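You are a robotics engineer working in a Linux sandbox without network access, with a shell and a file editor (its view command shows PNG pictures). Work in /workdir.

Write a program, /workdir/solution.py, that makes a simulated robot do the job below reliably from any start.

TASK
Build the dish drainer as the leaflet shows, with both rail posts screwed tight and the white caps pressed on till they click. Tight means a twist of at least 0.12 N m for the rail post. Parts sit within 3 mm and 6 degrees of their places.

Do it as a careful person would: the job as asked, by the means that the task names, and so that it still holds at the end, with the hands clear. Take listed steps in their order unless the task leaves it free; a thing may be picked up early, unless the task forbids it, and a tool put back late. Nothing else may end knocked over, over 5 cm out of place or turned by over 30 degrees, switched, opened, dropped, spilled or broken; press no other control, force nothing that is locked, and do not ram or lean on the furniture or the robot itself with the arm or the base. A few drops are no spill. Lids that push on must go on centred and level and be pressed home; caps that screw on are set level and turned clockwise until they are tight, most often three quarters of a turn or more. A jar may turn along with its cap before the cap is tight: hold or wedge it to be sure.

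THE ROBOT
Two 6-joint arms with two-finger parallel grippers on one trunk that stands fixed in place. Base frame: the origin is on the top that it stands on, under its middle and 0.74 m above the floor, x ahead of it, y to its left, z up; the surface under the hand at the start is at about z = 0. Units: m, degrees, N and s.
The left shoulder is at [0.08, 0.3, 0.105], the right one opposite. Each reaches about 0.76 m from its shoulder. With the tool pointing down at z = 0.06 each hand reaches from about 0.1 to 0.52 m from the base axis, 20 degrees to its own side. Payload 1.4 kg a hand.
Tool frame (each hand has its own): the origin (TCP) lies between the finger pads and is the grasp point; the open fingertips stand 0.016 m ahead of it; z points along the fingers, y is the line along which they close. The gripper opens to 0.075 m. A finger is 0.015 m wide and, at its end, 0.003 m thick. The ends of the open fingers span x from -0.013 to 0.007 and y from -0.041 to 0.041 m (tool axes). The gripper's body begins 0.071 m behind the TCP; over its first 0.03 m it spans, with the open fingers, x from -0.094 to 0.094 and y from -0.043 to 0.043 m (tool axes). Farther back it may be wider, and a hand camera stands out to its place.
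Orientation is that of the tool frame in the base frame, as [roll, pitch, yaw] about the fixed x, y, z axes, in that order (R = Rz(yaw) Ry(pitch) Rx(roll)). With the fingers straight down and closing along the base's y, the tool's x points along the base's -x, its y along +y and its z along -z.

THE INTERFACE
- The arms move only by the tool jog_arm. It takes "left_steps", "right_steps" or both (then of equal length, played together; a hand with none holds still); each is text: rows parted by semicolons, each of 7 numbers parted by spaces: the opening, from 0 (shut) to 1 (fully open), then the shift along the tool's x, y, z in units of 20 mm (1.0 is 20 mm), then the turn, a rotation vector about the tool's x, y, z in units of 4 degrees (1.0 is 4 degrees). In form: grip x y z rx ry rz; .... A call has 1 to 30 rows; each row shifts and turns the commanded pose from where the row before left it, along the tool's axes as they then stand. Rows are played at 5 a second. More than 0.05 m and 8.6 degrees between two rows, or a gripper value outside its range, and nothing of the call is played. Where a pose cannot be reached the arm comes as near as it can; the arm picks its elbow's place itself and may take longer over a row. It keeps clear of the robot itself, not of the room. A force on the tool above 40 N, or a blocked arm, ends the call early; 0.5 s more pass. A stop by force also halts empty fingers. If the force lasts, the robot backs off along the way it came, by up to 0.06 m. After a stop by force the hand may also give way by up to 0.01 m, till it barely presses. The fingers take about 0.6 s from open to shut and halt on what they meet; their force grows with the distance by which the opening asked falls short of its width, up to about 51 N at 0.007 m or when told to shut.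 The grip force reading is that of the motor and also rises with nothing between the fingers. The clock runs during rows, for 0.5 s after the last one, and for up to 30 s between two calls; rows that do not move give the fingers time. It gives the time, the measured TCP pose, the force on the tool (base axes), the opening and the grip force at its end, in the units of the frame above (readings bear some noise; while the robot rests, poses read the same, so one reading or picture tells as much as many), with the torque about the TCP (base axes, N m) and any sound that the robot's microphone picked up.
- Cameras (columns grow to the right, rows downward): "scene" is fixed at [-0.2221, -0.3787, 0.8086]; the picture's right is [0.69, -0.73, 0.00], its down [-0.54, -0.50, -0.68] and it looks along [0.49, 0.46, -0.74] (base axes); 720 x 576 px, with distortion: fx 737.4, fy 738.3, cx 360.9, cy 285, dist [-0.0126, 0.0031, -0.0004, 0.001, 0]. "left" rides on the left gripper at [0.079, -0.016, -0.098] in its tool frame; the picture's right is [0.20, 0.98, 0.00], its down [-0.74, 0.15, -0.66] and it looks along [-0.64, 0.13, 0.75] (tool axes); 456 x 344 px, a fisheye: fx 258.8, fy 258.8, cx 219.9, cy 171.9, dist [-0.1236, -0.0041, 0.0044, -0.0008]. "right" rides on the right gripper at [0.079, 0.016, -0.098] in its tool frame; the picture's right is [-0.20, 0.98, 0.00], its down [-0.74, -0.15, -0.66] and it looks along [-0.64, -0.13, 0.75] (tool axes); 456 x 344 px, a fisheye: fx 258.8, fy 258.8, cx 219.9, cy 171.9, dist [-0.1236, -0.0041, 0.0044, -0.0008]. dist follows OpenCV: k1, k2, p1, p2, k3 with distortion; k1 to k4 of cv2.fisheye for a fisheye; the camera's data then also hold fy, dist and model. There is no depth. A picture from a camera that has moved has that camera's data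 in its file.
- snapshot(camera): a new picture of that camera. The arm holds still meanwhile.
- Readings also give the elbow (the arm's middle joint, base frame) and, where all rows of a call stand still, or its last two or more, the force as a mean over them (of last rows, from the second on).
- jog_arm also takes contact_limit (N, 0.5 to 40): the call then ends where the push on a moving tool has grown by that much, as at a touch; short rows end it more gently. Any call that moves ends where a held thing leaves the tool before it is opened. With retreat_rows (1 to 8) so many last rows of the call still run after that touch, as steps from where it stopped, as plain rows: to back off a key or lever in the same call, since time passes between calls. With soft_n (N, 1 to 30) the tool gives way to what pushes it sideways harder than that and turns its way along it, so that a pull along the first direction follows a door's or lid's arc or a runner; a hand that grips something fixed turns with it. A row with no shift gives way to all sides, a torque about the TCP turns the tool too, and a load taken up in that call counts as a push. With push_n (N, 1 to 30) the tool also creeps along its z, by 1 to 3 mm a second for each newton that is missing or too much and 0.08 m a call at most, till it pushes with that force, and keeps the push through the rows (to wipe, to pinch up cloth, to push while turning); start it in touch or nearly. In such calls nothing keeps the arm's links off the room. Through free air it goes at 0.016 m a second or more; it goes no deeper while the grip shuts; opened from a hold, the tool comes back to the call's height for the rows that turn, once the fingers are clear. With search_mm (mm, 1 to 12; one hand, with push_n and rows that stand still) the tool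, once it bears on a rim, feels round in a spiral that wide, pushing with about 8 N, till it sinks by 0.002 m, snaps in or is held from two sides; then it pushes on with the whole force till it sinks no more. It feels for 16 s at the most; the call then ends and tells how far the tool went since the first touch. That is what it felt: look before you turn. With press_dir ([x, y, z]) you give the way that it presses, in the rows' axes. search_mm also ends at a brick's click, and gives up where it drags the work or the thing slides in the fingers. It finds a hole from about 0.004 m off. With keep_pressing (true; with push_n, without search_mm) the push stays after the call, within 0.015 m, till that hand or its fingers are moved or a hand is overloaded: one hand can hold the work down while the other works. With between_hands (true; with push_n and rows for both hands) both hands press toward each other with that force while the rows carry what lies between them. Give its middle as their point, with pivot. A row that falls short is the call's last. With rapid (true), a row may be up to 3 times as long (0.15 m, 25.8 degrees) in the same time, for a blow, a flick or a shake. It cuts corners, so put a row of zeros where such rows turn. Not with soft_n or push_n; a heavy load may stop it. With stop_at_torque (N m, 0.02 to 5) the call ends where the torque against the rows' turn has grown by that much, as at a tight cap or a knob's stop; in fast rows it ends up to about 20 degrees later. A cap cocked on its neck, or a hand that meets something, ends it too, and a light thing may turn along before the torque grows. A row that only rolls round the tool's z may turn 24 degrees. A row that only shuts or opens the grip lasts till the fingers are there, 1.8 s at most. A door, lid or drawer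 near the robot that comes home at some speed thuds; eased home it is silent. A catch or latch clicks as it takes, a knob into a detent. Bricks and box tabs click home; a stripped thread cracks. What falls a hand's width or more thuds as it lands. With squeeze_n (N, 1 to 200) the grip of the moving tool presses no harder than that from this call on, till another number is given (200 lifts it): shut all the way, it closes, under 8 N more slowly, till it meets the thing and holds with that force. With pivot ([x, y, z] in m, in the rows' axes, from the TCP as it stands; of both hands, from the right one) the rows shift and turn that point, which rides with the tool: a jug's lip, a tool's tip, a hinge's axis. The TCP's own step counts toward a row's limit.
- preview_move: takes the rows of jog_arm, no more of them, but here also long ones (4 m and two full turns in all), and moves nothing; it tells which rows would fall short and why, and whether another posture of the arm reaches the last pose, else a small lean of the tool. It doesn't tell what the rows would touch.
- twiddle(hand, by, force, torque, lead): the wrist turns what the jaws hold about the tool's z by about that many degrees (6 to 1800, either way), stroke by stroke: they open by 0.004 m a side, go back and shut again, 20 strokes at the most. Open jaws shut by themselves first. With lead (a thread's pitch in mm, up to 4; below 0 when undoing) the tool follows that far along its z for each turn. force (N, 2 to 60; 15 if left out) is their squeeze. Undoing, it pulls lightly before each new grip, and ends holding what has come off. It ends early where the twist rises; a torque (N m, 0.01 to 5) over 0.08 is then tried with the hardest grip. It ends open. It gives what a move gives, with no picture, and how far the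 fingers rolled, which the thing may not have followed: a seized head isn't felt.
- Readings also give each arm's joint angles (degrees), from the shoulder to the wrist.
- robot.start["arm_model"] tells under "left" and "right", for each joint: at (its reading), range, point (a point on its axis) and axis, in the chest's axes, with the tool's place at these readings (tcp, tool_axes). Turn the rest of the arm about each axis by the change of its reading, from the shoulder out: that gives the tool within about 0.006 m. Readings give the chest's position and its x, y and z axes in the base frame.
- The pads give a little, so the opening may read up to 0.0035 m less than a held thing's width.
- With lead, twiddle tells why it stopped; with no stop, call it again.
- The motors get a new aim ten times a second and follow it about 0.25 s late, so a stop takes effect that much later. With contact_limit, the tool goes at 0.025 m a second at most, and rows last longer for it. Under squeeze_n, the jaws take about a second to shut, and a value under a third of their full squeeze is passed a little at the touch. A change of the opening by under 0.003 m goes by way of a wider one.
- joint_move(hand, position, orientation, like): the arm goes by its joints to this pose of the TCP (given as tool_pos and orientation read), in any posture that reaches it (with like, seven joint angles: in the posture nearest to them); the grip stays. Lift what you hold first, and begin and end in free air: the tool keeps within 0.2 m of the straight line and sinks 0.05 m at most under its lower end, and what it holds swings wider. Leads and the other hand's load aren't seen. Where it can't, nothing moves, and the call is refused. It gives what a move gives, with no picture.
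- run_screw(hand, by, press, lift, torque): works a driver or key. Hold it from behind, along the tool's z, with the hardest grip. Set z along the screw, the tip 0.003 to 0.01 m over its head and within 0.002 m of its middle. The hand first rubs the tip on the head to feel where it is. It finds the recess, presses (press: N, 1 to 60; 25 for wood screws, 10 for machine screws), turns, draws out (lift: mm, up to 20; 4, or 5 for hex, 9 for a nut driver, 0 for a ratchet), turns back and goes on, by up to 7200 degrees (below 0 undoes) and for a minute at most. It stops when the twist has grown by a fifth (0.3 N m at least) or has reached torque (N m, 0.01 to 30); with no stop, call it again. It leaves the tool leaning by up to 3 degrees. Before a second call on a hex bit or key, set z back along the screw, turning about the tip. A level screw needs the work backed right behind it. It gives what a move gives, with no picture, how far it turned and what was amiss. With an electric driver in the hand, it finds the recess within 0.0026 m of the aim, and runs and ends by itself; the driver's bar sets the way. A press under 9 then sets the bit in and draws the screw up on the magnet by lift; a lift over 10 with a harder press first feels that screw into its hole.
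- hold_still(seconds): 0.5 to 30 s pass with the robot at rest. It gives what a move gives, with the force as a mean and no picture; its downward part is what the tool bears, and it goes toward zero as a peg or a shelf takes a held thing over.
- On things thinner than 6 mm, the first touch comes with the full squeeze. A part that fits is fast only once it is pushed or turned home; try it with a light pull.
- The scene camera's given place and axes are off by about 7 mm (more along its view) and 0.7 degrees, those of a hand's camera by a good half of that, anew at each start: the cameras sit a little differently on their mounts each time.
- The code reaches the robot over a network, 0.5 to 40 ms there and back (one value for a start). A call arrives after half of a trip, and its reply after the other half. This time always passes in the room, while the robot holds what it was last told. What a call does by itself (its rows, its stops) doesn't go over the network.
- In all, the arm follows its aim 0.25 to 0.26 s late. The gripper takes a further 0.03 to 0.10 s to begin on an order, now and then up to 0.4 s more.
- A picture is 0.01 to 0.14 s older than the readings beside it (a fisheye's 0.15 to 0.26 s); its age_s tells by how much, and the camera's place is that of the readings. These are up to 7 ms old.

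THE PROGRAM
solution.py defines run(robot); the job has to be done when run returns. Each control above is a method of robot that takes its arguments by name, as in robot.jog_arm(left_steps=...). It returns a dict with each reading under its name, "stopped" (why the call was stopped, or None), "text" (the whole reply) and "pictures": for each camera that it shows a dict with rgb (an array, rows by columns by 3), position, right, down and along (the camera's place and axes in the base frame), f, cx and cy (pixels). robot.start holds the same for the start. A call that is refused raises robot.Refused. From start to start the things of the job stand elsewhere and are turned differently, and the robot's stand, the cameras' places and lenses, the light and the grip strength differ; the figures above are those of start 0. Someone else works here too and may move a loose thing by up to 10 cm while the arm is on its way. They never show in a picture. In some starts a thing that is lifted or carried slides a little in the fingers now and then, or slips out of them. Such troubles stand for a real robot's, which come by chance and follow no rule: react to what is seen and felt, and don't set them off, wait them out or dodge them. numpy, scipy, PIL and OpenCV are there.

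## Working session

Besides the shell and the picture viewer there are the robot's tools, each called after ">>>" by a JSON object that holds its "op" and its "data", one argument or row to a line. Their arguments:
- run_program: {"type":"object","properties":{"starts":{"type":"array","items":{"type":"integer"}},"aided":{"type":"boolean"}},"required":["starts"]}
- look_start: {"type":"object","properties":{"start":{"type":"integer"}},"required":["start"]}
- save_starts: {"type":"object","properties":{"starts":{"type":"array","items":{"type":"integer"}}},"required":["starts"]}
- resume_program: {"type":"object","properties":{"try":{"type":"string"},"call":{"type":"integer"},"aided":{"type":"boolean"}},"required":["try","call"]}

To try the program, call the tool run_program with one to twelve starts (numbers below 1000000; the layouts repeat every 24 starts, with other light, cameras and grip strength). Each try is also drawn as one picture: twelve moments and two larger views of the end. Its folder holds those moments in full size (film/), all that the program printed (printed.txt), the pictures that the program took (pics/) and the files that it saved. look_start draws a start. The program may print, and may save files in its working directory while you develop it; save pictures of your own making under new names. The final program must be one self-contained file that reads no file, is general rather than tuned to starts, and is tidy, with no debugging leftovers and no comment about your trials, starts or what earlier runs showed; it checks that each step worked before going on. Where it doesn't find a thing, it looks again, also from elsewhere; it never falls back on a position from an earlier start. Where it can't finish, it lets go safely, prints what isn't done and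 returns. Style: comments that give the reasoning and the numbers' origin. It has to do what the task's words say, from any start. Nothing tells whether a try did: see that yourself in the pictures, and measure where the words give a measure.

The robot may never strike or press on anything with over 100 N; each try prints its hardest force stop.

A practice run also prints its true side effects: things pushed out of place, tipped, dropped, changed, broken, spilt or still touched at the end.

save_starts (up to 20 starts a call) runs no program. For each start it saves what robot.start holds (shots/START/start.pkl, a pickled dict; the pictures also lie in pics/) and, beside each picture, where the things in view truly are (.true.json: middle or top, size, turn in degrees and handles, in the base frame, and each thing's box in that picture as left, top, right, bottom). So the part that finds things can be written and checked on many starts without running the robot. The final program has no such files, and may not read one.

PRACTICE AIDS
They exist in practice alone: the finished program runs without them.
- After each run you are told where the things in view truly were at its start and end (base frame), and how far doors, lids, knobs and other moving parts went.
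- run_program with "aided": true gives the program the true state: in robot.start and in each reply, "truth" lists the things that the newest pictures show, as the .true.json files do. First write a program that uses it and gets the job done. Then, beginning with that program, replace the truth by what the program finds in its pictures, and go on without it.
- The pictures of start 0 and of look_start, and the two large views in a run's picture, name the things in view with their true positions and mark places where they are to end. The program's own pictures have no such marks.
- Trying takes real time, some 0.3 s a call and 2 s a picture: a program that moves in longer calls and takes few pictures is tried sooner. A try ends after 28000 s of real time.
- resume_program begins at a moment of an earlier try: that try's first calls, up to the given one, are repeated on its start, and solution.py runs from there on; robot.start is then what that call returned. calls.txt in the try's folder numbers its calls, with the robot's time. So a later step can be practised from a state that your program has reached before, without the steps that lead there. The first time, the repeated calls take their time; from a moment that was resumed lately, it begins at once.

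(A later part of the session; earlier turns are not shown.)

```bash
cd /workdir; cat src/75_survey.py
```

```text
# ---------------------------------------------------------------- taking stock

# The share of a thing's outline that has to show for it to count as still there, as plainly there, and as newly found.
STILL_THERE, PLAINLY_THERE, FOUND = 0.45, 0.55, 0.65
# The merit with which a fallen part is believed at once, and when all of the table has been looked at.
SURE, LIKELY = 0.93, 0.68
# What tells a lying part's ends apart (mm along and above its axis): the post's stud, the cup's last holes.
DARK_SPOTS = {POST: (-7, 0), CUP: (78, 28)}
CLUTTER_HEIGHT = 60 * MM    # the parts of other jobs that stand within reach measure up to 55 mm in the pictures
STOCK = {LONG_HOLDER: 1, SHORT_HOLDER: 1, RAIL: 1, CUP: 1, CAP: 3, POST: 2, GLASS_PEG: 3, PLATE_PEG: 10}


class Survey:
    """Finds the things of the job and keeps track of them."""

    def __init__(self, world, eyes):
        self.world, self.eyes, self.base = world, eyes, None
        self.cells = grid(*[np.arange(low + 0.06, high, 0.04) for low, high in WORK_AREA], [0.0])
        self.cells[::2, 2] = CUP.high
        # What has to be looked for, what has just been found, and where the jaws have shut on nothing.
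        self.doubted, self.vouched, self.missed = [], [], []
        # What does not belong to the job: as obstacles, and as a map for each colour of what may be taken for a part.
        self.clutter, self.background = [], {}

    def first_look(self):
        world, eyes = self.world, self.eyes
        for arm in world.arms:
            arm.move(np.linspace(arm.q, PARKED, 11)[1:])
        if not any(eyes.calibrate(eyes.tour(self.cells, count)) for count in (10, 6)):
            raise Setback("the base is nowhere to be seen")
        self.base = self.base or world.add(Thing(BASE, eyes.calibration.board))
        for arm in world.arms:
            if not any(eyes.calibrate(eyes.tour(apply(self.base.pose, HOLES), 4, arm=arm)) > 1 for _ in range(2)):
                raise Setback(f"the {arm.side} camera does not make out the base")
        self.base.put(eyes.calibration.board)
        eyes.balance()
        views = eyes.views
        if not world.of(LEAFLET):
            self.find_leaflet(views)
        if not self.take_stock(views, SURE):
            views = views + eyes.tour(self.cells, 12)
            self.take_stock(views, LIKELY)
        self.find_clutter(views)
        # A wall runs along the table's left side, beyond the left arm's plate and beyond all that is on the table.
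        edge = max(thing.skin[:, 1].max() for thing in world.things if thing.kind.colour)
        world.unseen = [wall(max(0.44, edge + 0.02))]
        return True

    def find_leaflet(self, views):
        """The leaflet stands somewhere close behind the base, as a tent."""
        x, y = self.base.pose[:2, 3]
        leaflet = self.world.add(Thing(LEAFLET, shift(x + 0.14, y) @ spin(1, LEAFLET_LEAN)))
        for search in ((0.07, 0.25), 0.03, 0.01):
            place, _ = self.eyes.fit(leaflet, views, search)
            leaflet.put(place)
        trace('leaflet', place[:3, 3], yaw_of(place) / DEG, _)
        self.world.add(obstacle(place @ shift(z=LEAFLET.high) @ spin(1, -2 * LEAFLET_LEAN), -297, -8, 2, 410))

    def find_clutter(self, views):
        """Whatever else stands on the table becomes an obstacle: blobs that no picture sees the bare table through."""
        solid = self.eyes.top_view({view: self.eyes.likeness(view, "anything") for view in views}, CLUTTER_HEIGHT / 2) > 0.7
        cells = grid(*[low + CELL * np.arange(count) for low, count in zip(WORK_AREA[:, 0], solid.shape)], [0.0])
        foreign = self.world.distances(cells, self.world.of(BASE, *STOCK), FAR).reshape(solid.shape) > 30 * MM
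        foreign &= len(self.world.of(*STOCK)) == sum(STOCK.values())    # else a missing part might pass for foreign
        for kind in (POST, RAIL, CUP, CAP):
            shown = self.eyes.top_view({view: self.eyes.novelty(view, kind.colour) for view in views}, kind.half[1])
            self.background[kind.colour] = cv2.dilate(ramp(shown, 0.45, 0.65), np.ones((5, 5))) * foreign
        depth = distance_transform_edt(np.pad(solid, 1))[1:-1, 1:-1] * CELL
        # A blob near a known thing is only its shadow, which is narrow for a rod.
        depth *= self.world.distances(cells + 10 * MM * EZ, self.world.of(*RODS), FAR).reshape(solid.shape) > 18 * MM
        bulky = [thing for thing in self.world.things if thing is not self.world.table and thing.kind not in RODS]
        while depth.max() > 12 * MM:
            i, j = np.unravel_index(depth.argmax(), depth.shape)
            place, radius = shift(*(WORK_AREA[:, 0] + np.array([i, j]) * CELL)), min(depth[i, j], 0.04)
            cv2.circle(depth, (int(j), int(i)), int(1.7 * radius / CELL), 0.0, -1)
            if self.world.distances(place[:3, 3] + np.outer([0.005, 0.03, 0.06], EZ), bulky, 0.05).min() > 0.04:
                self.clutter.append(self.world.add(obstacle(place, 0, CLUTTER_HEIGHT / MM, 2 * radius / MM)))

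    def take_stock(self, views, needed):
        """Enters what the pictures show of the job's things; tells whether all of them are known then."""
        world = self.world
        for kind, count in STOCK.items():
            while len(world.of(kind)) < count:
                thing = self.find_fallen(kind, views, needed) if kind in RODS else self.find(kind, views)
                if not thing:
                    break
                world.add(thing)
                if kind in SLOTS:
                    self.fill(thing, views)
        return all(len(world.of(kind)) >= count for kind, count in STOCK.items())

    def fill(self, holder, views):
        """Enters the parts that show in a holder, trying it both ways round."""
        world, trials = self.world, []
        for place in holder.pose @ spin(2, np.array([0, np.pi])):
            holder.put(place)
            parts = [Thing(site.kind, site.pose, holder) for site in sites(holder)]
            world.things += parts
            holder.put(self.eyes.fit(holder, views, 4 * MM)[0])
            trials.append((np.nan_to_num([self.eyes.fit(part, views, 2 * MM)[1] for part in parts]), parts, holder.pose))
            del world.things[-len(parts):]
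            trace('  holder', holder.pose[:2, 3] * 1000, yaw_of(holder.pose) / DEG, trials[-1][0])
        supports, parts, place = max(trials, key=lambda trial: trial[0].sum())
        holder.put(place)
        world.things += [part for part, support in zip(parts, supports) if support > 0.3]

    def find(self, kind, views):
        """A thing of this kind that stands on the table as it should and that the world does not yet hold, or None."""
        eyes, images = self.eyes, {view: self.eyes.likeness(view, kind.colour) for view in views}
        # The pegs in a holder hide much of its outline.
        best = 0.3 if kind in SLOTS else FOUND, None
        for score, guess in eyes.guesses(kind, pose(), images, 1 if kind in SLOTS else 6):
            thing = Thing(kind, guess)
            for search in (8 * MM if kind.round else 20 * MM, 2 * MM):
                place, support = eyes.fit(thing, views, search)
                thing.put(place)
            if support > best[0]:
                trace('  guess', kind.name, score, support, thing.middle * 1000, place[:3, 2])
                best = support, thing
            if best[1] and best[0] + score > 1.1:
                break
        return best[1]

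    def find_fallen(self, kind, views, needed):
        """A part that has fallen on the table, on something low, across its edge or into a hole; or None.

        A place's merit is the share of the outline that shows there, plus most of how well it stands out on the map.
        """
        world, eyes, found = self.world, self.eyes, [(0, None)]
        images = {view: eyes.novelty(view, kind.colour) for view in views}

        def fitted(place, search, spread=LEVEL):
            place, support = eyes.fit(Thing(kind, place), views, search, spread)
            overlap = -world.distances(apply(place, kind.skin()), world.things, FAR).min()
            return np.nan_to_num(support) - ramp(overlap, 3 * MM, 30 * MM), place

        def best(fits):
            return max(fits, key=lambda each: each[0])

        for z, rest in product((0, BOARD[2] / 2, BOARD[2]), kind.rests()[:2]):
            for score, guess in eyes.guesses(kind, shift(z=z) @ rest, images, 2, self.background.get(kind.colour, 0.0)):
                # The map hardly tells which way a stubby part lies, nor which end of a post is which.
                middle, stubby = apply(guess, kind.middle), kind in (CUP, CAP) and abs(rest[2, 2]) < 0.5
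                yaws = np.array(range(0, 180, 15) if stubby else [0, 180] if kind is POST else [0]) * DEG
                turned, wide = pose(middle) @ spin(2, yaws) @ pose(-middle) @ guess, max(kind.width / 3, 12 * MM)
                place = best(fitted(world.settled(kind, rest, each), wide) for each in turned)[1]
                for search in (5 * MM, 2 * MM):
                    support, place = fitted(world.settled(kind, rest, place), search)
                if abs((apply(place, kind.middle) - middle)[2]) > 10 * MM:
                    support, place = -1, best(fitted(each, wide) for each in turned[:1 if stubby else 2])[1]
                # It may also rest on something that the world does not hold, which the pictures then have to show clearly.
                if kind is not CAP and support < 0.8:
                    propped, askew = fitted(fitted(fitted(place, 4 * MM, ASKEW)[1], 3 * MM, ASKEW)[1], 2 * MM)
                    support, place = best([(support, place), (propped - 0.1, askew)])
                trace('  fallen', '%.2f %.2f' % (score, support), z, int(rest[2, 2] * 1.5), apply(place, kind.middle) * 1000, place[:3, 2 if kind.round else 0])
                misses = sum(norm(spot - middle) < 25 * MM for spot in self.missed)
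                found.append((support + 0.7 * score - 0.12 * misses, place))
        merit, place = best(found)
        if kind is CAP and merit:
            place = eyes.cap_posture(np.r_[apply(place, kind.middle)[:2], apply(place, kind.skin())[:, 2].min()], views)
        elif kind in DARK_SPOTS and merit and abs(place[2, 2]) < 0.7:
            ends = [place, place @ kind.end_over_end]
            along, above = np.outer(DARK_SPOTS[kind], MM * EZ)
            place = ends[eyes.darker(apply(np.array(ends), along) + above, kind.width / 6, views)]
        # The cup is told by edges of any colour, which are more often met by chance.
        found = [(max(needed, 0.85 * (kind is CUP)), None),
                 (merit, merit and Thing(kind, place, sense=int(kind not in (PLATE_PEG, GLASS_PEG))))]
        for site in [site for stand in world.of(BASE, *SLOTS) for site in sites(stand) if site.kind is kind]:
            if not any(site.has(part) for part in world.of(kind)) and (kind is CUP or eyes.fit(site, views, 2 * MM)[1] > 0.3):
                place, support = self.standing(site, views) if kind.round else eyes.fit(site, views, 2 * MM)
                found.append((support + 0.3 if support > FOUND else 0, Thing(kind, place, site.parent)))
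                trace('  in hole', kind.name, support, site.middle * 1000, place[:3, 2])
        return best(found)[1]

    def standing(self, part, views):
        """The pose of a part in a hole, and the share of its outline that shows there.

        The holes are so wide that a peg may lean by about 8 degrees, and that the cup may jam at up to 30.
        """
        kind, (x, y, z) = part.kind, part.pose[:3, 3]
        fits, upright = [self.eyes.fit(part, views, 4 * MM, STANDING)], flat_pose(x, y, yaw_of(part.pose), z)
        rings = [circle(k * (7 if kind is CUP else 4) * DEG, max(6 * k, 1)) for k in range(5 if kind is CUP else 3)]
        with self.world.without(part):
            for lean in np.concatenate(rings) if fits[0][1] < 0.85 else []:
                rise = kind.half[0] * (np.sin(norm(lean)) - norm(part.pose[:2, 2]))
                fits.append(self.eyes.fit(Thing(kind, upright @ nudge(np.r_[0, 0, rise, lean])), views, 2 * MM, STANDING))
        return max(fits, key=lambda fit: np.nan_to_num(fit[1]) + 0.12 * (fit is fits[0]))

    def sight_base(self, view):
        """Takes the base's place anew from a close picture, since work on it pushes it about."""
        world, eyes, base = self.world, self.eyes, self.base
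        standing = [thing for thing in world.things if thing.parent is base]
        empty = np.flatnonzero(world.distances(apply(base.pose, HOLES), standing, FAR) > 5 * MM)
        fits = [fit_board(view, base.pose, empty, lambda points: eyes.in_sight(view, points, [base]), reaches)
                for reaches in ((4, 2.5, 1.5), (12, 8, 4, 2.5, 1.5))]
        place, information, hits = max(fits, key=lambda fit: fit[2].sum())
        if hits.sum() < max(10, 0.6 * len(hits)):
            trace('  base unseen', hits.sum(), len(hits))
            return 0 if len(hits) > 30 else np.nan
        eyes.calibration.update(view, place, information)
        trace('  base', hits.sum(), len(hits), (eyes.calibration.board - base.pose)[:2, 3] * 1000, yaw_of(inverse(base.pose) @ eyes.calibration.board) / DEG)
        base.put(eyes.calibration.board)
        return hits.mean()

    def sight(self, thing, views):
        """Takes a thing's place anew if it is about where it was; gives the share of its outline that shows there."""
        eyes, kind, holder = self.eyes, thing.kind, thing.parent
        if thing is self.base:
            return np.fmax.reduce([self.sight_base(view) for view in views])
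        if holder:
            self.sight(holder, views)
        if kind in SLOTS:
            thing.put(flat_pose(*thing.pose[:2, 3], yaw_of(thing.pose)))
        expected = thing.pose
        if not kind.round:
            # The sides of a long thing look the same when it has been pushed along them.
            place, support = eyes.fit(thing, views, (kind.half[0], 10 * MM), frame=expected)
        elif holder:
            place, support = self.standing(thing, views)
        else:
            place, support = eyes.fit(thing, views, 10 * MM)
        trace('  sight', kind.name, support, apply(place, kind.middle) * 1000, (place - expected)[:2, 3] * 1000, place[:2, 2] / DEG)
        # In deep shade, the edges beside a cap make up as much as half of so small an outline.
        thing.put(place if support > (PLAINLY_THERE if kind is CAP else STILL_THERE) else expected, holder)
        return support

    def review(self):
        """Checks from above that the loose things are still where they were, as someone else works here too."""
        loose = [thing for thing in self.world.things if thing.kind.colour and not thing.parent and thing.kind is not LEAFLET]
        views = self.eyes.tour(np.array([thing.middle for thing in loose]), 3)
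        self.doubted += [thing for thing in loose if self.sight(thing, views) < STILL_THERE]
        self.resolve()
        return True

    def doubt(self, thing):
        """Breaks off a step because a close picture does not show a thing, unless others have just shown it there."""
        if thing not in self.vouched:
            self.doubted.append(thing)
            raise Setback(f"the {thing.kind.name} does not show where it was")

    def lose(self, part):
        """Has a part looked for afresh, with no notion of how it lies."""
        part.put(part.pose)
        self.world.things.remove(part)
        self.doubted.append(part)

    def resolve(self):
        while self.doubted:
            self.locate(self.doubted[-1])
            self.doubted.pop()

    def tours(self, near):
        """Ever more pictures of the table, first close round a point and then of all of it."""
        views = []
        for radius, count in ((0.17, 4), (0.3, 5), (2, 10)):
            away = norm((self.cells - near)[:, :2])
            views = views + self.eyes.tour(self.cells[away < away.min() + radius], count, views)
            yield views

    def locate(self, thing):
        """Looks for a thing that may have been moved, or for a lost one, which is not in the world."""
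        world, kind = self.world, thing.kind
        known, riders = thing in world.things, [each for each in world.things if each.parent is thing]
        trace('locate', kind.name, thing.middle * 1000)
        for count, views in enumerate(self.tours(thing.middle)):
            if thing.parent and self.sight(thing.parent, views) < STILL_THERE:
                return self.locate(thing.parent)
            if known and self.sight(thing, views) > PLAINLY_THERE:
                return self.vouched.append(thing)
            with world.without(thing, *riders, *self.clutter):
                upright = known and kind not in RODS and not count and thing.skin[:, 2].max() < kind.high + 3 * MM
                found = (self.find(kind, views) if upright or kind not in GRIPS
                         else self.find_fallen(kind, views, SURE if count < 2 else LIKELY))
            if found:
                place = found.pose
                self.vouched.append(thing)
                if kind not in GRIPS and place[:3, 0] @ thing.pose[:3, 0] < 0:
                    place = place @ spin(2, np.pi)
                if thing is self.base:
                    self.eyes.calibration.replace(place)
                thing.put(place, found.parent)
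                thing.sense *= found.sense
                return None if known else world.things.append(thing)
        print(f"No {kind.name} is to be seen.")
        if known and kind in GRIPS:
            world.things.remove(thing)
```

```bash
cd /workdir; cat src/50_parts.py; cat dev/bel.py; cat dev/ed.py
```

```text
# ---------------------------------------------------------------- things

class Solid:
    """A box, or with no width a cylinder, round a thing's z axis; sizes in mm."""

    def __init__(self, low, high, length, width=None):
        self.round = width is None
        self.half = np.array([length, width or length, high - low]) * MM / 2
        self.middle = (low + high) * MM / 2 * EZ

    def distance(self, points):
        p = points - self.middle
        d = np.stack([norm(p[..., :2]), np.abs(p[..., 2])], -1) - self.half[1:] if self.round else np.abs(p) - self.half
        return norm(np.maximum(d, 0)) + np.minimum(d.max(-1), 0)

    def entry(self, eye, rays, swell):
        """How far each ray runs till it meets the solid, made larger all round by swell."""
        eye, half, rays = eye - self.middle, self.half + swell, rays + 1e-9
        a, b = (-half - eye) / rays, (half - eye) / rays
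        near, far = np.minimum(a, b).max(-1), np.maximum(a, b).min(-1)
        if self.round:
            square, mixed = (rays[..., :2] ** 2).sum(-1), rays[..., :2] @ eye[:2]
            root = np.sqrt(np.maximum(mixed ** 2 - square * (eye[:2] @ eye[:2] - half[0] ** 2), 0))
            near, far = np.maximum(near, (-mixed - root) / square), np.minimum(far, (root - mixed) / square)
        return np.where((near < far) & (near > 0), near, np.inf)

    def rim(self, spacing):
        if self.round:
            return circle(self.half[0], max(int(2 * np.pi * self.half[0] / spacing), 5))
        corners = np.array([(1, 1, 0), (-1, 1, 0), (-1, -1, 0), (1, -1, 0), (1, 1, 0)]) * self.half
        return np.concatenate([np.linspace(a, b, int(norm(b - a) / spacing) + 1, endpoint=False)
                               for a, b in zip(corners, corners[1:])])

    def skin(self, spacing):
        levels = np.linspace(-1, 1, int(2 * self.half[2] / spacing) + 2) * self.half[2]
        return np.concatenate([self.rim(spacing) + self.middle + z * EZ for z in levels])

    def outline(self, eye):
        """The silhouette as the eye sees it: points, tangents, and directions that lead off the solid."""
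        eye, parts = eye - self.middle, []
        spacing = np.clip(self.half.max() / 8, 4 * MM, 12 * MM)
        if self.round:
            radius, tall = self.half[1], self.half[2] * EZ
            toward, half = np.arctan2(eye[1], eye[0]), np.arccos(min(radius / norm(eye[:2]), 1))
            for spoke in spin(2, toward + np.array([half, -half]))[:, :3, 0]:
                parts.append(line_outline(radius * spoke - tall, radius * spoke + tall, spoke, spacing))
            for way in (-1, 1):
                face_shows = way * eye[2] > tall[2]
                arc = np.linspace(half, 2 * np.pi - half, 11) if face_shows else np.linspace(-half, half, 11)
                spokes = spin(2, toward + arc[1:-1])[:, :3, 0]
                parts.append((radius * spokes + way * tall, np.cross(EZ, spokes), spokes + way * EZ))
        else:
            faces = np.r_[np.eye(3), -np.eye(3)]
            beyond = faces @ eye - np.abs(faces) @ self.half
            facing = beyond >= min(beyond.max(), 0)
            for a in faces[facing]:
                for b in faces[~facing & (faces @ a == 0)]:
                    along = np.cross(a, b)
                    parts.append(line_outline((a + b - along) * self.half, (a + b + along) * self.half, a + b, spacing))
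        return placed(pose(self.middle), join(*parts))


class Kind:
    """A shape, with its origin in the middle of the face that it rests on, and its colour.

    Things whose sides look as grey as the table have a ring (height, radius) on top that stands out.
    """

    def __init__(self, name, colour, *solids, ring=None, weight=0.0):
        self.name, self.colour, self.solids, self.ring, self.weight = name, colour, solids, ring, weight
        self.round, self.half, self.middle = solids[0].round, solids[0].half, solids[0].middle
        self.width = 2 * self.half[1]
        self.low = min(s.middle[2] - s.half[2] for s in solids)
        self.high = max(s.middle[2] + s.half[2] for s in solids)
        self.end_over_end = pose(2 * self.middle) @ spin(1, np.pi)

    def skin(self, spacing=13 * MM):
        return np.concatenate([s.skin(spacing) for s in self.solids])

    def rests(self):
        """The ways it can come to rest on something level, the steadiest first."""
        side = shift(z=self.half[1]) @ spin(0, np.pi / 2) @ pose(-self.middle)
        if self in RODS:
            return [side]
        return [pose(), side] + [shift(z=self.high) @ spin(0, np.pi)] * (self is CAP)

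    def outline(self, T, eye, whole=True):
        eye = apply(inverse(T), eye)
        points, tangents, outward = join(*[s.outline(eye) for s in self.solids])
        # An edge counts only where the thing's other solids are neither in front of it nor behind it.
        bare = np.all([np.isinf(s.entry(eye, unit(points - eye), -0.5 * MM)) for s in self.solids], 0)
        bare &= whole | (points[:, 2] > -MM)        # the post's stud does not have its colour
        outline = points[bare], tangents[bare], outward[bare]
        if self in (CAP, PLATE_PEG, GLASS_PEG) and whole and eye[2] > self.high:
            # The near rim of the top shows as clearly as the far one, and would be taken for it.
            crease = hole_outline(2 * self.middle, self.half[0], 20 if self is CAP else 16)
            outline = join(outline, [part[crease[2] @ eye < 0] for part in crease])
        if self is CAP and whole:
            # Between the fingers, only its near and far edges tell anything.
            outline = [part[np.abs(outline[0] @ unit(np.cross(eye, EZ))) < 7.5 * MM] for part in outline]
        elif self.ring and unit(eye - self.high * EZ)[2] > 0.15:
            z, radius = np.array(self.ring) * MM
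            points, tangents, inward = hole_outline(z * EZ, radius, 32)
            sides = (outline[0][:, 2] < z - MM) & whole
            outline = join([part[sides] for part in outline], (points, tangents, inward if self is CUP else -inward))
        if self is RAIL and whole and eye[2] > self.high:
            outline = join(outline, *[hole_outline(np.array([x, 0, self.high]), 5.75 * MM, 12) for x in (-0.1, 0.1)])
        return placed(T, outline)


# Sizes measured in calibrated close-up pictures. A post is a body, a spigot on top and a stud below.
BASE = Kind("base", "wood", Solid(0, 28, 320, 170))
POST = Kind("rail post", "wood", Solid(0, 115, 22), Solid(115, 135, 10), Solid(-13, 0, 8), weight=0.35)
RAIL = Kind("cloth rail", "dark wood", Solid(0, 16, 236, 24), weight=0.55)
CUP = Kind("cutlery cup", "steel", Solid(0, 100, 56), ring=(100, 25.5), weight=0.9)
PLATE_PEG = Kind("plate peg", "wood", Solid(0, 95, 12))
GLASS_PEG = Kind("glass peg", "dark wood", Solid(0, 135, 12))
CAP = Kind("cap", "white", Solid(0, 18, 21), Solid(21.5, 22, 12.5), ring=(17, 10.5))
RODS = POST, PLATE_PEG, GLASS_PEG
LONG_HOLDER = Kind("holder of the plate pegs", "green", Solid(0, 22, 220, 89))
SHORT_HOLDER = Kind("holder of the posts", "green", Solid(0, 22, 140, 89))
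LEAFLET = Kind("leaflet", "white", Solid(0, 297, 2, 420))
LEAFLET_LEAN = 28 * DEG
PEG_DEPTH, CUP_DEPTH, CAP_DEPTH = 18 * MM, 18 * MM, 12 * MM
THREAD, FIRST_TURN = 5 * MM, 45 * DEG       # a post's stud drops in freely up to its last 5 mm
# What comes in each holder, and where its origin is.
SLOTS = {LONG_HOLDER: [(PLATE_PEG, (x, y, 6)) for x in (-90, -45, 0, 45, 90) for y in (-27, 27)],
         SHORT_HOLDER: [(GLASS_PEG, (x, 25, 6)) for x in (-50, 0, 50)] + [(POST, (x, -25, 22)) for x in (-35, 35)]}


class Thing:
    """A thing in the room; it rides with its parent, which may be another thing or an arm.

    A peg's ends look alike. Its sense is 1 if its top is where its pose says, -1 if it is not, and 0 if that is unknown.
    """

    def __init__(self, kind, place, parent=None, sense=1):
        self.kind, self.sense, self.fitted = kind, sense, False
        self.put(place, parent)

    def put(self, place, parent=None):
        self.parent, self.local = parent, place if parent is None else inverse(parent.pose) @ place

    @property
    def pose(self):
        return self.local if self.parent is None else self.parent.pose @ self.local

    @property
    def middle(self):
        return apply(self.pose, self.kind.middle)

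    @property
    def skin(self):
        return apply(self.pose, self.kind.skin())


class Site(Thing):
    """A place for a part; depth is how far it goes into, or over, what it stands on."""

    def __init__(self, kind, place, parent=None, depth=0.0, final=False):
        super().__init__(kind, place, parent)
        self.depth, self.final = depth, final

    def has(self, part):
        """Whether the part's lower end is in this place, if not yet all the way."""
        gap, sway = (part.pose - self.pose)[:3, 3], (18 if self.kind is CAP else 8) * MM
        return norm(gap[:2]) < sway and abs(gap[2]) < self.depth - 5 * MM and part.pose[2, 2] > 0.9


def sites(stand):
    """The places in a holder, or those on the base in the leaflet's order.

    Within a step of the leaflet, the order keeps what is already fitted out of the hand's way.
    """
    def ordered(holes, direction):
        return [HOLES[k] for k in sorted(holes, key=lambda k: apply(stand.pose, HOLES[k]) @ direction)]

    if stand.kind is not BASE:
        return [Site(kind, stand.pose @ pose(np.array(at) * MM), stand, stand.kind.high - at[2] * MM - kind.low)
                for kind, at in SLOTS[stand.kind]]
    steps = [(POST, ordered(POST_HOLES, -EY), 0, -POST.low),
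             (RAIL, [HOLES[POST_HOLES].mean(0)], 2 * POST.half[2], POST.high - 2 * POST.half[2]),
             (CUP, [RECESS], -CUP_DEPTH, CUP_DEPTH),
             (PLATE_PEG, ordered(BACK_ROW, EY) + ordered(FRONT_ROW, EY), -PEG_DEPTH, PEG_DEPTH),
             (GLASS_PEG, ordered(GLASS_HOLES, -EX), -PEG_DEPTH, PEG_DEPTH),
             (CAP, ordered(GLASS_HOLES, -EX), GLASS_PEG.high - PEG_DEPTH - CAP_DEPTH, CAP_DEPTH)]
    return [Site(kind, stand.pose @ pose(hole + z * EZ), stand, depth, True)
            for kind, holes, z, depth in steps for hole in holes]


def obstacle(place, *sizes):
    return Thing(Kind("obstacle", None, Solid(*sizes)), place)


def limbs(arm, q=PARKED):
    """An arm as three plain obstacles: upper arm, forearm and hand."""
    shoulder, elbow, _, _, tool = arm.frames(q)
    return [obstacle(shoulder, -45, 300, 95), obstacle(elbow @ shift(x=-0.02), -30, 290, 120),
            obstacle(tool, -215, 16, 220, 110)]
# exec after off.py: job at the believed state after a call
_C={}
def beliefs(run):
    if run not in _C: _C.clear();log=load_log(rundir(run));_C[run]=log,pickle.load(open(f'/tmp/rep/{run}.pkl','rb')),Job(Logged(None,log[:1]))
    return _C[run]
def at(run,i):
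    log,B,job=beliefs(run);b=B[i];w=job.world
    for a,x,g in zip(w.arms,b['arms'],b['grey']): a.__dict__.update(x);a.held=None;a.anchored=True;job.eyes.grey[a]=g
    def K(k):
        if isinstance(k,str): return globals()[k]
        ss=[Solid(0,1,1) for _ in k];[s.__dict__.update(x) for s,x in zip(ss,k)];return Kind('obstacle',None,*ss)
    w.things=[Thing(K(t[0]),t[1]) for t in b['things']];w.table=w.things[0];w.unseen=[wall(b['unseen'][0])] if len(b['unseen'])==1 else World(job.robot).unseen
    for th,t in zip(w.things,b['things']):
        th.fitted=t[2];p=t[3]
        if isinstance(p,str): p=w.arms[p=='right'];p.held=th
        elif p is not None: p=w.things[p]
        th.put(t[1],p)
    job.survey.base=w.of(BASE)[0];job.eyes.calibration=c=Calibration(w.arms,job.survey.base.pose);job.planner.shunned=[]
    k=max(j for j in B if j<=i and B[j]['cal']);c.state,c.doubt=[x.copy() for x in B[k]['cal']];job.site=b['site']
    return job
def view_at(run,i,state=None):
    job=at(run,i if state is None else state);log=beliefs(run)[0];n,kw,r=log[i];arm=job.world.arms[kw['camera']=='right']
    arm.q,arm.width=[beliefs(run)[1][i]['arms'][arm.side=='right'][k] for k in('q','width')]
    v=arm.view(unpack(r)['pictures'][arm.side],arm.width);v.limbs=limbs(job.world.other(arm))+limbs(arm,arm.q)[:2];v.call=i;return job,v
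def overlay(run,i,sc=3,box=None,gamma=.8):
    job,v=view_at(run,i);w=job.world;base=job.survey.base
    sets=[np.concatenate([v.project(apply(base.pose,hole_outline(h,INSERT_RADIUS if k>12 else HOLE_RADIUS,16)[0])) for k,h in enumerate(HOLES)]+[v.project(apply(base.pose,top_outline(BOARD,.01)[0]))])]
    o=[v.project(t.kind.outline(t.pose,v.eye)[0]) for t in w.things if t.kind in GRIPS or t.kind in SLOTS]
    return show(v,sets+[np.concatenate(o)],sc,box,gamma,text=f'{run[4:]} {i}')
def true_of(run,i,name,near):
    ts=[t for t in beliefs(run)[0][i][2].get('truth',[]) if name in t['name']]
    return min(ts,key=lambda t:norm(np.array(t['centre'])-near)) if ts else None
def sub(p,a,b,n=1):
    p='/workdir/src/'+p.replace('.py','')+'.py' if not p.startswith('/') else p
    s=open(p).read();assert s.count(a)>=1,('missing',p,a);assert n is None or s.count(a)==n,('count',s.count(a),a);open(p,'w').write(s.replace(a,b))
def between(p,a,b,new):
    p='/workdir/src/'+p.replace('.py','')+'.py' if not p.startswith('/') else p
    s=open(p).read();assert s.count(a)==1,(s.count(a),a);i=s.index(a);j=s.index(b,i+1) if b else len(s);open(p,'w').write(s[:i]+new+s[j:])
```

```bash
cd /workdir; cat src/80_plan.py
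```

```text
# ---------------------------------------------------------------- choosing grasps

PAD = np.array([-1, 0, 8]) * MM                                 # the middle of the pads' ends, in tool axes
FINGERTIPS = np.array([(7, 0, 16), (-5, 0, 16), (-56, 0, -43)]) * MM
PLAY = 19 * MM          # how much wider than a part the jaws open; the cup leaves no more
NARROW_PLAY = 10 * MM   # the same where there is no room for that
HOVER = 14 * MM         # how high the fingers, or a part's lower end, wait while the camera looks
# Where a part may be gripped (x and z in mm).
GRIPS = {POST: [(0, z) for z in (97, 82, 67, 52)], CUP: [(0, z) for z in (86, 74, 50, 26)],
         PLATE_PEG: [(0, z) for z in (80, 66, 52)], GLASS_PEG: [(0, z) for z in (119, 102, 85, 68)],
         RAIL: [(x, 10) for x in range(-100, 101, 25)], CAP: [(x, 10) for x in (0, -4.5, 4.5)]}
# The lean with which a part is offered to its hole, and the axis of that lean.
LEANS = {POST: (1, 12 * DEG), PLATE_PEG: (1, 12 * DEG), GLASS_PEG: (1, 12 * DEG), CAP: (1, 12 * DEG),
         CUP: (1, 6 * DEG), RAIL: (0, 10 * DEG)}
STROKE_STEP = 7.5 * DEG
OPEN_SPOT = np.array([0.16, 0.03])      # between the robot and the base, where both hands have room
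SHOVE_OPENING = 8 * MM
GOOD, RELAY_COST = 5.0, 1.0     # a cost that needs no bettering, and the cost of setting a part down on the way
CRAMPED = 11.0                  # the cost of a pick that has no millimetre to spare


def grasps(kind):
    """Tool poses in the part's frame, and their costs.

    A hand that points down presses best. The pads let a part turn at about 0.25 N m, so a short lever is safest.
    A cap is gripped off its middle, near the pads' edges, only where there is no room otherwise.
    """
    pitches = np.arange(-134, 140, 8) if kind in (CUP, CAP) else np.arange(-86, 95, 8)
    rank, pitch = grid(np.arange(len(GRIPS[kind])), pitches * DEG).T
    x, z = np.array(GRIPS[kind])[rank.astype(int)].T * MM
    lever = np.abs(x) * (25 if kind is CAP else 1) + z - z.min()
    return tool_pose(np.stack([x, 0 * x, z], -1), 0, pitch) @ pose(-PAD), 25 * lever + 2 * (pitch - 15 * DEG) ** 2


def twins(part, place):
    """All the poses that are as good as this one for a part."""
    turns = spin(2, np.arange(0, 360, 12 if part.kind.round else 180) * DEG)
    if not part.sense and place[2, 2] < 0.8:
        turns = np.r_[turns, part.kind.end_over_end @ turns]
    return place @ turns


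def clear_above(part, tools):
    """How far these tool poses have to rise for the fingers to hover over a part, and not to put a low one in the shade."""
    return max(part.skin[:, 2].max() + HOVER, 55 * MM * (part.kind is CAP)) - apply(tools, FINGERTIPS)[..., 2].min(-1)


def leaning(kind, share):
    """A lean about the middle of the part's lower end."""
    axis, angle = LEANS[kind]
    return shift(z=kind.low) @ spin(axis, share * angle) @ shift(z=-kind.low)


def drag_of(kind, leant):
    """The level direction in which a leaning part is dragged: toward its lean, or against it if it has the hole."""
    return unit(leant[..., :3, 2] * [1, 1, 0]) * (-1 if kind in (CAP, RAIL) else 1)


# One pick and place: the part's pose to grasp it by, the tool's pose in that frame, the jaws' opening, the pick's cost.
Carry = namedtuple("Carry", "part arm place hold opening cost site")


class Planner:
    """Finds an arm and a grasp that suit both where a part is and where it goes."""

    def __init__(self, world):
        self.world, self.shunned = world, []

    def shun(self, arm, q):
        """Makes a stance that has failed, and those like it, dearer."""
        self.shunned.append((arm, q))

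    def strain(self, arm, tools, opening, ignore=(), margin=MM):
        """A cost for each tool pose that grows as room and joint travel run out; infinite where they have."""
        q = arm.joints_for(tools)
        # A nearly straight elbow needs many degrees for each further millimetre of reach.
        room = np.minimum(arm.room(q), 0.4 * (q[:, 2] - arm.limits[2, 0] - 8 * DEG))
        cost = np.full(len(tools), np.inf)
        able = room > 2.5 * DEG
        if able.any():
            gaps = self.world.gaps(arm, q[able], opening, ignore)
            gaps[:, :-2 * len(FINGER_BALLS)] -= 6 * MM     # only the fingers' place is known to a millimetre or two
            least = gaps.min(1)
            cost[able] = (np.where(least > margin, 10 * np.exp(-least / (3 * MM)), np.inf) + 0.03 * np.exp(-gaps / 0.01).sum(1)
                          + 4 * np.exp(-room[able] / (4 * DEG)) + 0.8 * q[able, 4] ** 2 + 0.1 * q[able, 5] ** 2)
            failures = sum(np.exp(-(sweep(q[able], bad) / 0.04) ** 2) for who, bad in self.shunned if who is arm)
            cost[able] = cost[able] * (1 + failures / 2) + 2 * failures
        return cost

    def worst(self, cost, arm, tools, *terms):
        """Each cost raised to the strain of a further tool pose; those that are out of the question are skipped."""
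        cost, live = cost.copy(), np.isfinite(cost)
        if live.any():
            cost[live] = np.maximum(cost[live], self.strain(arm, tools[live], *terms))
        return cost

    def stances(self, arm, part, site, holds, play=PLAY):
        """For each grasp the best way to take the part (site is the part) or to set it down at a site.

        Gives the costs, the part's poses, and the sides (1 or -1) toward which it has room to lean.
        """
        kind, places = part.kind, twins(part, site.pose)
        # In a tight spot the hand may come at a slant; the jaws then roll a low part square to themselves.
        margin, slant = (-BRUSH, 0.55) if play < PLAY else (MM, 0.2)
        if play < PLAY and kind in (RAIL, CAP):
            rolls = pose(kind.middle) @ spin(0, np.array([0, -16, 16]) * DEG) @ pose(-kind.middle)
            places = (places[:, None] @ rolls).reshape(-1, 4, 4)
        hold, turn = grid(np.arange(len(holds)), np.arange(len(places))).T
        tools, width = places[turn] @ holds[hold], kind.width
        low = np.maximum(site.skin[:, 2].min() + 8 * MM - apply(tools, FINGERTIPS)[..., 2].min(1), 0)
        cost = np.where((np.abs(tools[:, 2, 1]) < slant) & (tools[:, 2, 2] < 0) & (low < 16 * MM)
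                        & (arm.room(arm.solve(tools)) > -5 * DEG), 0, np.inf)
        ignore, side = [] if site is part else [part], np.ones(len(tools))

        def strain(poses, opening, ignore):
            return self.worst(cost, arm, poses, opening, ignore, margin)

        top = clear_above(site, tools)
        for rise in (top, low, (low + top) / 2):
            cost = strain(shift(z=rise) @ tools, width + play, ignore)
        cost = strain(shift(z=low) @ tools, width, [part])
        if site is not part and site.final and kind is POST:
            cost = strain(shift(z=5 * MM) @ places[turn] @ spin(2, -FIRST_TURN) @ holds[hold], width + play, ignore)
        if site is not part and site.depth:
            others, both = [t for t in self.world.around(arm, ignore) if t.kind is not BASE and t is not site.parent], []
            for way in (1, -1):
                leant = shift(z=site.depth + HOVER / 2) @ places @ leaning(kind, way)
                free = self.world.distances(apply(leant, kind.skin()), others, FAR).min(1) > 3 * MM
                # A part follows the soft wrist well when it is drawn toward it, and badly when it is pushed ahead of it.
                wrist = unit((leant[turn] @ holds[hold] @ inverse(arm.reach) - leant[turn])[:, :3, 3])
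                pushed = 5 * np.maximum(-(wrist * drag_of(kind, leant[turn])).sum(1), 0)
                both.append(np.where(free[turn], strain(leant[turn] @ holds[hold], width, ignore) + pushed, np.inf))
            cost, side = np.min(both, 0), 1 - 2 * np.argmin(both, 0)
        # The camera should see the part from just above the place, and its lower end when it is in the hand.
        spot = apply(site.pose, kind.middle)
        rays = (shift(z=top) @ tools @ arm.mount)[:, :3, 3] - spot
        cost = cost + 1.5 * (self.world.depths(spot, unit(rays), self.world.around(arm, [part]), 4 * MM) < norm(rays))
        cost = cost + 15 * tools[:, 2, 1] ** 2
        if site is not part and site.depth:
            ends = unit(apply(inverse(holds @ arm.mount), kind.low * EZ))
            cost = cost + 4 * ramp(np.arccos(ends[hold, 2]), 28 * DEG, 40 * DEG)
            # The aim for a push swings the camera back by up to 4 cm, which the robot refuses near the arm's column.
            camera = (tools @ arm.mount)[:, :3, 3] - arm.foot
            cost = cost + 6 * ramp(norm(camera[:, :2]), 0.16, 0.125) * (camera[:, 2] < 0.18)
        best = cost.reshape(len(holds), -1).argmin(1) + np.arange(len(holds)) * len(places)
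        return cost[best], places[turn[best]], side[best]

    def swing(self, post):
        """The arm and the tool poses, in the post's frame, of the longest clockwise stroke that has room."""
        holds, best = grasps(POST)[0], (0, None, None)
        holds = holds[:len(holds) // len(GRIPS[POST])]
        turns = spin(2, -np.arange(0, 2 * np.pi, STROKE_STEP))
        for arm in self.world.arms:
            for hold in holds:
                tools = post.pose @ turns @ hold
                strain = np.max([self.strain(arm, shift(z=rise) @ tools, POST.width + PLAY, [post])
                                 for rise in (0, clear_above(post, tools))], 0)
                for first in np.flatnonzero(strain < 4):
                    stroke = np.roll(np.arange(len(turns)), -first)[:25]
                    stroke = stroke[np.cumprod(strain[stroke] < 4) > 0]
                    # The more the hand points down, the more it turns by its wrist alone, and the less it shoves.
                    worth = len(stroke) * (1 - 0.5 * abs(hold[0, 2])) - strain[stroke].mean()
                    if worth > best[0] and len(stroke) > 4:
                        best = worth, arm, turns[stroke] @ hold
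        if not best[1]:
            raise Setback("there is no room to turn the post")
        return best[1:]

    def relays(self, part):
        """Places where a part can be left to be taken anew: free holes that it stands in, or free spots of the table."""
        world, kind = self.world, part.kind
        places = [Site(kind, base.pose @ pose(HOLES[k]), base, -POST.low)
                  for base in world.of(BASE) for k in (*FRONT_ROW, *BACK_ROW) if kind is POST]
        places.sort(key=lambda site: norm(site.middle[:2]))
        places += [site for holder in world.of(*SLOTS) for site in sites(holder) if site.kind is kind and part.sense >= 0]
        spots = world.random.uniform([0.12, -0.22, -np.pi], [0.32, 0.28, np.pi], (300, 3))
        # A cup or a cap that has fallen over is righted by quarter turns, and may first have to be laid another way round.
        rests = [rest for rest in kind.rests() if -0.5 < rest[2, 2] - part.pose[2, 2] < 1.5 or kind in RODS]
        places += [Site(kind, flat_pose(*spot) @ rests[k % len(rests)]) for k, spot in enumerate(spots)]

        def free(site):
            others = [thing for thing in world.things if thing not in (part, world.table, site.parent)]
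            return world.distances(site.skin, others, FAR).min() > 15 * MM and norm(site.middle - part.middle) > 0.01

        return islice(filter(free, places), 60)

    def choose(self, parts, goal):
        """The cheapest carry that brings one of the parts to the goal, or to a place from which it can get there; or None."""
        kind, arms, offers, starts = goal.kind, self.world.arms, [], {}
        holds, liking = grasps(kind)
        held = parts[0].parent in arms
        if held:
            holds, liking = np.r_[[inverse(parts[0].local)], holds], np.r_[0, liking]
        ends = {arm: liking + self.stances(arm, parts[0], goal, holds)[0] for arm in arms}

        def offer(start, site, onward):
            (part, arm, play), (costs, places) = start, starts[start]
            k = (costs + onward).argmin()
            offers.append(((costs + onward)[k], Carry(part, arm, places[k], holds[k], kind.width + play, costs[k], site)))

        def best():
            return min(offers, key=lambda each: each[0])

        for play, part in product((PLAY, NARROW_PLAY), parts):
            for arm in arms:
                if held:
                    costs, places = np.where((np.arange(len(holds)) == 0) & (arm.held is part), 0, np.inf), [None] * len(holds)
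                else:
                    costs, places, _ = self.stances(arm, part, part, holds, play)
                starts[part, arm, play] = costs + 1.5 * (play < PLAY), places
                offer((part, arm, play), goal, ends[arm] if part.sense >= 0 else np.inf)
            if best()[0] < GOOD:
                break
        part = min(starts, key=lambda start: (starts[start][0] + liking).min())[0]
        able = [start for start in starts if start[0] is part and np.isfinite(starts[start][0]).any()]
        if best()[0] > GOOD and able:
            for count, site in enumerate(self.relays(part)):
                there = again = {arm: self.stances(arm, part, site, holds)[0] for arm in arms}
                if part.sense < 0:
                    again = {arm: self.stances(arm, part, site, kind.end_over_end @ holds)[0] for arm in arms}
                rest = RELAY_COST * (1 if site.depth else 3) + min((again[arm] + ends[arm]).min() for arm in arms)
                for start in able:
                    offer(start, site, (liking if site.depth else np.minimum(liking, 3)) + there[start[1]] + rest)
                if best()[0] < GOOD + RELAY_COST + 0.5 * count:
                    break
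        self.cost = best()[0]  # trace
        if np.isinf(best()[0]): trace('no plan', [round(float(s[0].min()), 1) for s in starts.values()], [round(float(e.min()), 1) for e in ends.values()])  # trace
        return best()[1] if np.isfinite(best()[0]) else None

    def shove(self, part):
        """The arm and the tool poses that push a part toward the open with the fingertips, or topple a rail that is on edge."""
        world, skin, others, offers = self.world, part.skin, [t for t in self.world.things if t is not part], []
        on_edge = part.kind is RAIL and abs(part.pose[2, 1]) > 0.7
        room = np.minimum(world.distances(skin, others, FAR), 4 * MM) - 2 * MM
        # The fingers push flat on or with both their edges, since a corner would slip round the part.
        quarter, pitch, slant = grid(range(0, 360, 90), range(-60, 41, 10), range(-50, 51, 10)).T * DEG
        hands = tool_pose(np.zeros(3), quarter, pitch) @ spin(0, slant) @ pose(-FINGERTIPS[:2].mean(0))
        hands = shift(z=6 * MM * np.abs(hands[:, 2, :2]).sum(1)) @ hands
        spots = (apply(part.pose, RAIL.middle + np.outer([0, -0.05, 0.05, -0.1, 0.1], EX)) + 6 * MM * EZ if on_edge
                 else [part.middle - 0.2 * np.ptp(skin[:, 2]) * EZ])
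        for spot, turn, length in product(spots, spin(2, np.arange(0, 360, 12) * DEG), (0.022, 0.05)):
            way = turn[:3, 0]
            ends = np.r_[spot[:2], 0.055] + np.outer([0, length], way)
            free = np.minimum(world.distances(ends, others, 0.055), world.distances(ends, world.cores, 0.1) - GUARD)
            gain, = np.diff(2 * free - norm(ends[:, :2] - OPEN_SPOT))
            swept = world.distances(skin + np.outer([0.3, 0.6, 1], length * way)[:, None], others, FAR)
            if (abs(way @ part.pose[:3, 2]) > 0.95 if on_edge else gain > 0.1 * length) and (swept > room).all():
                behind = (world.distances(spot - np.outer(np.arange(0, 0.14, MM), way), [part], FAR) < 16 * MM).sum() * MM
                starts = pose(spot - behind * way) @ turn @ hands
                paths = np.array([shift(z=share * clear_above(part, starts)) @ starts for share in (1, 0.5, 0)]
                                 + [pose(share * (length + 8 * MM) * way) @ starts for share in (0.5, 1)])
                for arm in world.arms:
                    cost = np.zeros(len(hands))
                    for stage in (2, 4, 0, 1, 3):
                        cost = self.worst(cost, arm, paths[stage], SHOVE_OPENING, [part] * (stage > 2), 0)
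                    offers += [(cost[k] - 80 * gain, arm, paths[:, k]) for k in np.flatnonzero(np.isfinite(cost))]
        cost, arm, path = min(offers, key=lambda offer: offer[0], default=(0, None, None))  # trace
        if arm: trace('shove', part.kind.name, len(offers), arm.side, cost, path[2][:3, 3] * 1000, path[4][:3, 3] * 1000, path[2][2, :3])  # trace
        return min(offers, key=lambda offer: offer[0], default=(0, None, None))[1:]
```

```bash
cd /workdir; cat src/20_view.py | sed -n 55,133p; cat dev/hs.py; cat dev/off.py | head -40
```

```text
        return self.eye + d * ((z - self.eye[2]) / np.minimum(d[..., 2], -1e-3))[..., None]


def sample(image, pixels):
    """Bilinear values of an image at pixels; a last axis of channels is kept."""
    at = [pixels[..., 1], pixels[..., 0]]
    if image.ndim == 2:
        return map_coordinates(image, at, order=1, mode="nearest")
    return np.stack([map_coordinates(image[..., c], at, order=1, mode="nearest") for c in range(image.shape[2])], -1)


def edge_normals(view, points, tangents, outward):
    """Pixels of outline points, and the picture's unit normals that point off the thing."""
    pixels = view.project(points)
    along = unit(view.project(points + 1e-4 * tangents) - pixels)
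    normals = np.stack([along[..., 1], -along[..., 0]], -1)
    side = ((view.project(points + 1e-4 * outward) - pixels) * normals).sum(-1)
    return pixels, normals * np.where(side < 0, -1, 1)[..., None]


def find_edges(view, pixels, normals, reach, likeness):
    """The offset along each normal of the best colour edge near by, and a weight from 0 to 1 for it.

    likeness is an image that is high on the thing; only edges at which it falls outward count.
    """
    steps = np.arange(-reach - 1.5, reach + 1.51, 0.5)
    line = pixels[:, None] + steps[:, None] * normals[:, None]
    colour = sample(view.smooth, line)
    slope = norm(colour[:, 2:] - colour[:, :-2])
    before, peak, after = slope[:, :-2], slope[:, 1:-1], slope[:, 2:]
    steps, line = steps[2:-2], line[:, 2:-2]
    merit = np.where((peak >= before) & (peak > after) & (peak > 3), peak / (peak + 15), 0)
    if likeness is not None:
        fall = sample(likeness, line - 2 * normals[:, None]) - sample(likeness, line + 2 * normals[:, None])
        merit = merit * np.clip(fall / 0.15, 0, 1)
    rows, best = np.arange(len(pixels)), (merit * np.exp(-(steps / reach) ** 2)).argmax(1)
    before, peak, after = before[rows, best], peak[rows, best], after[rows, best]
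    offset = steps[best] + np.clip(0.25 * (after - before) / np.maximum(2 * peak - before - after, 1e-6), -0.5, 0.5)
    return offset, merit[rows, best]


def fit_edges(view, outline, spread, likeness, reaches=(5, 3, 2, 1.5), start=None, usable=None):
    """Fits the numbers x of outline(x) -> (points, tangents, outward) to the picture's edges.

    spread is how far each number may be from zero. Gives x, what the edges alone tell about x
    (an information matrix), and for each usable outline point whether an edge confirms it.
    """
    x = np.zeros(len(spread)) if start is None else np.array(start, float)
    prior = np.diag(np.asarray(spread, float) ** -2)
    for reach in reaches:
        points, tangents, outward = outline(x)
        pixels, normals = edge_normals(view, points, tangents, outward)
        seen = view.shows(pixels) if usable is None else view.shows(pixels) & usable(points)
        offset, merit = find_edges(view, pixels, normals, reach, likeness)
        edges, merit = pixels + offset[:, None] * normals, merit * seen
        miss, J = jacobian(lambda y: ((view.project(outline(y)[0]) - edges) * normals).sum(1), x)
        step = np.zeros(len(x))
        for width in (reach, 0.5 * reach, 0.25 * reach, 0.25 * reach):
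            weight = merit / (1 + ((miss + J @ step) / width) ** 2) ** 2 / EDGE_NOISE ** 2
            information = J.T @ (weight[:, None] * J)
            step = -np.linalg.solve(information + prior, J.T @ (weight * miss) + prior @ x)
        x = x + step
    return x, information, ((np.abs(miss + J @ step) < 1.0) & (merit > 0.15))[seen]


def contrast(view, outline, shifts, likeness):
    """For each shift of an outline, how clearly the thing is inside it and something else outside."""
    points, tangents, outward = outline
    normals = edge_normals(view, points, tangents, outward)[1]
    pixels = view.project(points + shifts[:, None])
    if likeness is None:
        # Any edge that runs the outline's way counts.
        inside, outside, ahead, behind = [sample(view.smooth, pixels + 1.2 * way * step)
                                          for step in (normals, normals[:, ::-1] * [1, -1]) for way in (-1, 1)]
        edge = np.maximum(norm(inside - outside) - norm(ahead - behind), 0)
        fall = edge / (edge + 15) - 0.3
    else:
        fall = sample(likeness, pixels - 2 * normals) - sample(likeness, pixels + 2 * normals)
    return np.where(view.shows(pixels), np.clip(fall, -0.3, 0.6), -0.1 * (likeness is None)).sum(1)
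exec(open('/workdir/dev/off.py').read());exec(open('/workdir/dev/mock.py').read())
KINDS={k.name:k for k in (POST,RAIL,CUP,PLATE_PEG,GLASS_PEG,CAP)};D=pickle.load(open('/tmp/held.pkl','rb'));W=World(Mock(0))
DEPTH={POST:.013,RAIL:.02,CUP:.018,PLATE_PEG:.018,GLASS_PEG:.018}
def err(d,local):
    k=KINDS[d['kind']];e=apply(local,k.low*EZ);rim=apply(d['site'],(k.low+DEPTH[k])*EZ)
    land=(apply(d['land'],e)-rim)[2]-k.half[1]*np.sin(LEANS[k][1])*(k is not RAIL)*(.4 if k is POST else 1)
    if 'home' not in d: return np.array([land,np.nan,np.nan])*1000
    g=apply(d['home'],e)-apply(d['site'],k.low*EZ);y=d['home'][:3,1];return np.array([land,g@unit(np.cross(y,EZ)),g@y])*1000
def pitch(d): h=inverse(d['local']);return np.arctan2(h[0,2],-h[2,2])/DEG
def report(name,L):
    E=np.array([err(d,l) for d,l in zip(D,L)]);P=np.array([pitch(d) for d in D]);K=np.array([d['kind'] for d in D]);peg=np.char.find(K,'peg')>=0;print(name)
    for t,m in (('peg<15',peg&(P<15)),('peg15-38',peg&(P>=15)&(P<38)),('peg>38',peg&(P>=38)),('post',K=='rail post'),('cup',K=='cutlery cup'),('rail',K=='cloth rail')):
        print('  %-9s'%t,m.sum(),'mean',np.nanmean(E[m],0),'sd',np.nanstd(E[m],0),'max',np.nanmax(np.abs(E[m]-np.nanmedian(E[m],0)),0))
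    return E
def setup(d):
    arm=W.arms[d['arm']['side']=='right'];arm.__dict__.update(d['arm']);arm.held=Thing(KINDS[d['kind']],arm.pose@d['local'],arm)
    v=arm.view(dict(d['pic'],rgb=cv2.imdecode(d['pic']['rgb'],1)[...,::-1]),arm.width);C=arm.pose@inverse(d['tool'])
    for h in d['holes']: cv2.polylines(v.open,[np.round(v.project(apply(C,h))).astype(np.int32)],True,0,2)
    return arm,v
if __name__=='__main__' and len(sys.argv)>1:
    report('grasp',[d['local'] for d in D]);report('fit',[d['fit'] for d in D])
import glob,json,pickle,sys,os,time
sys.path.insert(0,'/workdir')
for _f in sorted(glob.glob('/workdir/src/*.py')): exec(compile(open(_f).read(),_f,'exec'))
from mont import mont
np.set_printoptions(precision=2,suppress=True,linewidth=200)
STARTS=[i for i in range(24) if i not in(18,21)]
def pic(f):
    d=json.load(open(f[:-4]+'.json'));d['rgb']=cv2.imread(f)[...,::-1].copy();return d
def rundir(run): return glob.glob('/workdir/runs/%03d_*'%run)[0] if isinstance(run,int) else '/workdir/runs/'+run
def rpic(run,n): return pic(glob.glob(rundir(run)+'/pics/%03d_*.png'%n)[0])
def spic(s,c): return pic(f'/workdir/shots/{s}/pics/000_{c}.png')
def show(v,sets=(),sc=2,box=None,gamma=1,text=None):
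    im=(255*(np.clip(v.rgb[...,::-1],0,255)/255)**gamma).astype(np.uint8);o=np.zeros(2)
    if box is not None:
        x0,y0,x1,y1=[int(b) for b in box];im=cv2.copyMakeBorder(im,300,300,300,300,0)[y0+300:y1+300,x0+300:x1+300];o=np.array([x0,y0])
    im=cv2.resize(im,None,fx=sc,fy=sc,interpolation=cv2.INTER_CUBIC)
    for pts,col in zip(sets,[(0,255,0),(0,0,255),(255,255,0),(255,0,255),(0,255,255),(255,0,0)]*9):
        for p in np.reshape(pts,(-1,2)):
            if np.all(np.abs(p)<3000): cv2.circle(im,tuple(int(round(c*16)) for c in((p-o+.5)*sc-.5)),16,col,-1,cv2.LINE_AA,4)
    if getattr(v,"fisheye",True): im=im[::-1,::-1].copy()
    if text: cv2.putText(im,str(text),(3,14),0,0.5,(0,255,255),1)
    return im
exec(open('/workdir/dev/logwrap.py').read())
def Replay(run,upto=10**9): return Logged(None,load_log(rundir(run))[:upto+1])
def v8():
    V=pickle.load(open('/workdir/dev/v8.pkl','rb'));out={}
    for k,vs in V.items():
        for i,d in enumerate(vs):
            P=d['pose'];v=View(dict(rgb=d['rgb'],f=d['f'][0],fy=d['f'][1],cx=d['c'][0],cy=d['c'][1],model='fisheye',dist=d['dist'],right=P[:3,0],down=P[:3,1],along=P[:3,2],position=P[:3,3]));v.open=d['open'];out[k+str(i)]=v
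    return out
def ortho(v,T,u,w,res=0.25,step=10,gamma=0.8):
    """picture of plane T (x right,y up) over ranges u,w in mm"""
    us=np.arange(u[0],u[1],res);ws=np.arange(w[1],w[0],-res)
    P=np.stack(np.broadcast_arrays(us[None],ws[:,None],0.),-1)*MM
    px=v.project(apply(T,P.reshape(-1,3))).reshape(len(ws),len(us),2).astype(np.float32)
    im=cv2.remap(v.rgb,px[...,0],px[...,1],cv2.INTER_CUBIC)[...,::-1];im=(255*(np.clip(im,0,255)/255)**gamma).astype(np.uint8).copy()
    if step:
        for a in range(int(np.ceil(u[0]/step))*step,int(u[1]),step):
            x=int(round((a-u[0])/res))
            if (a//step)%2==0: cv2.putText(im,str(a),(x-8,10),0,0.35,(0,255,255),1)
```

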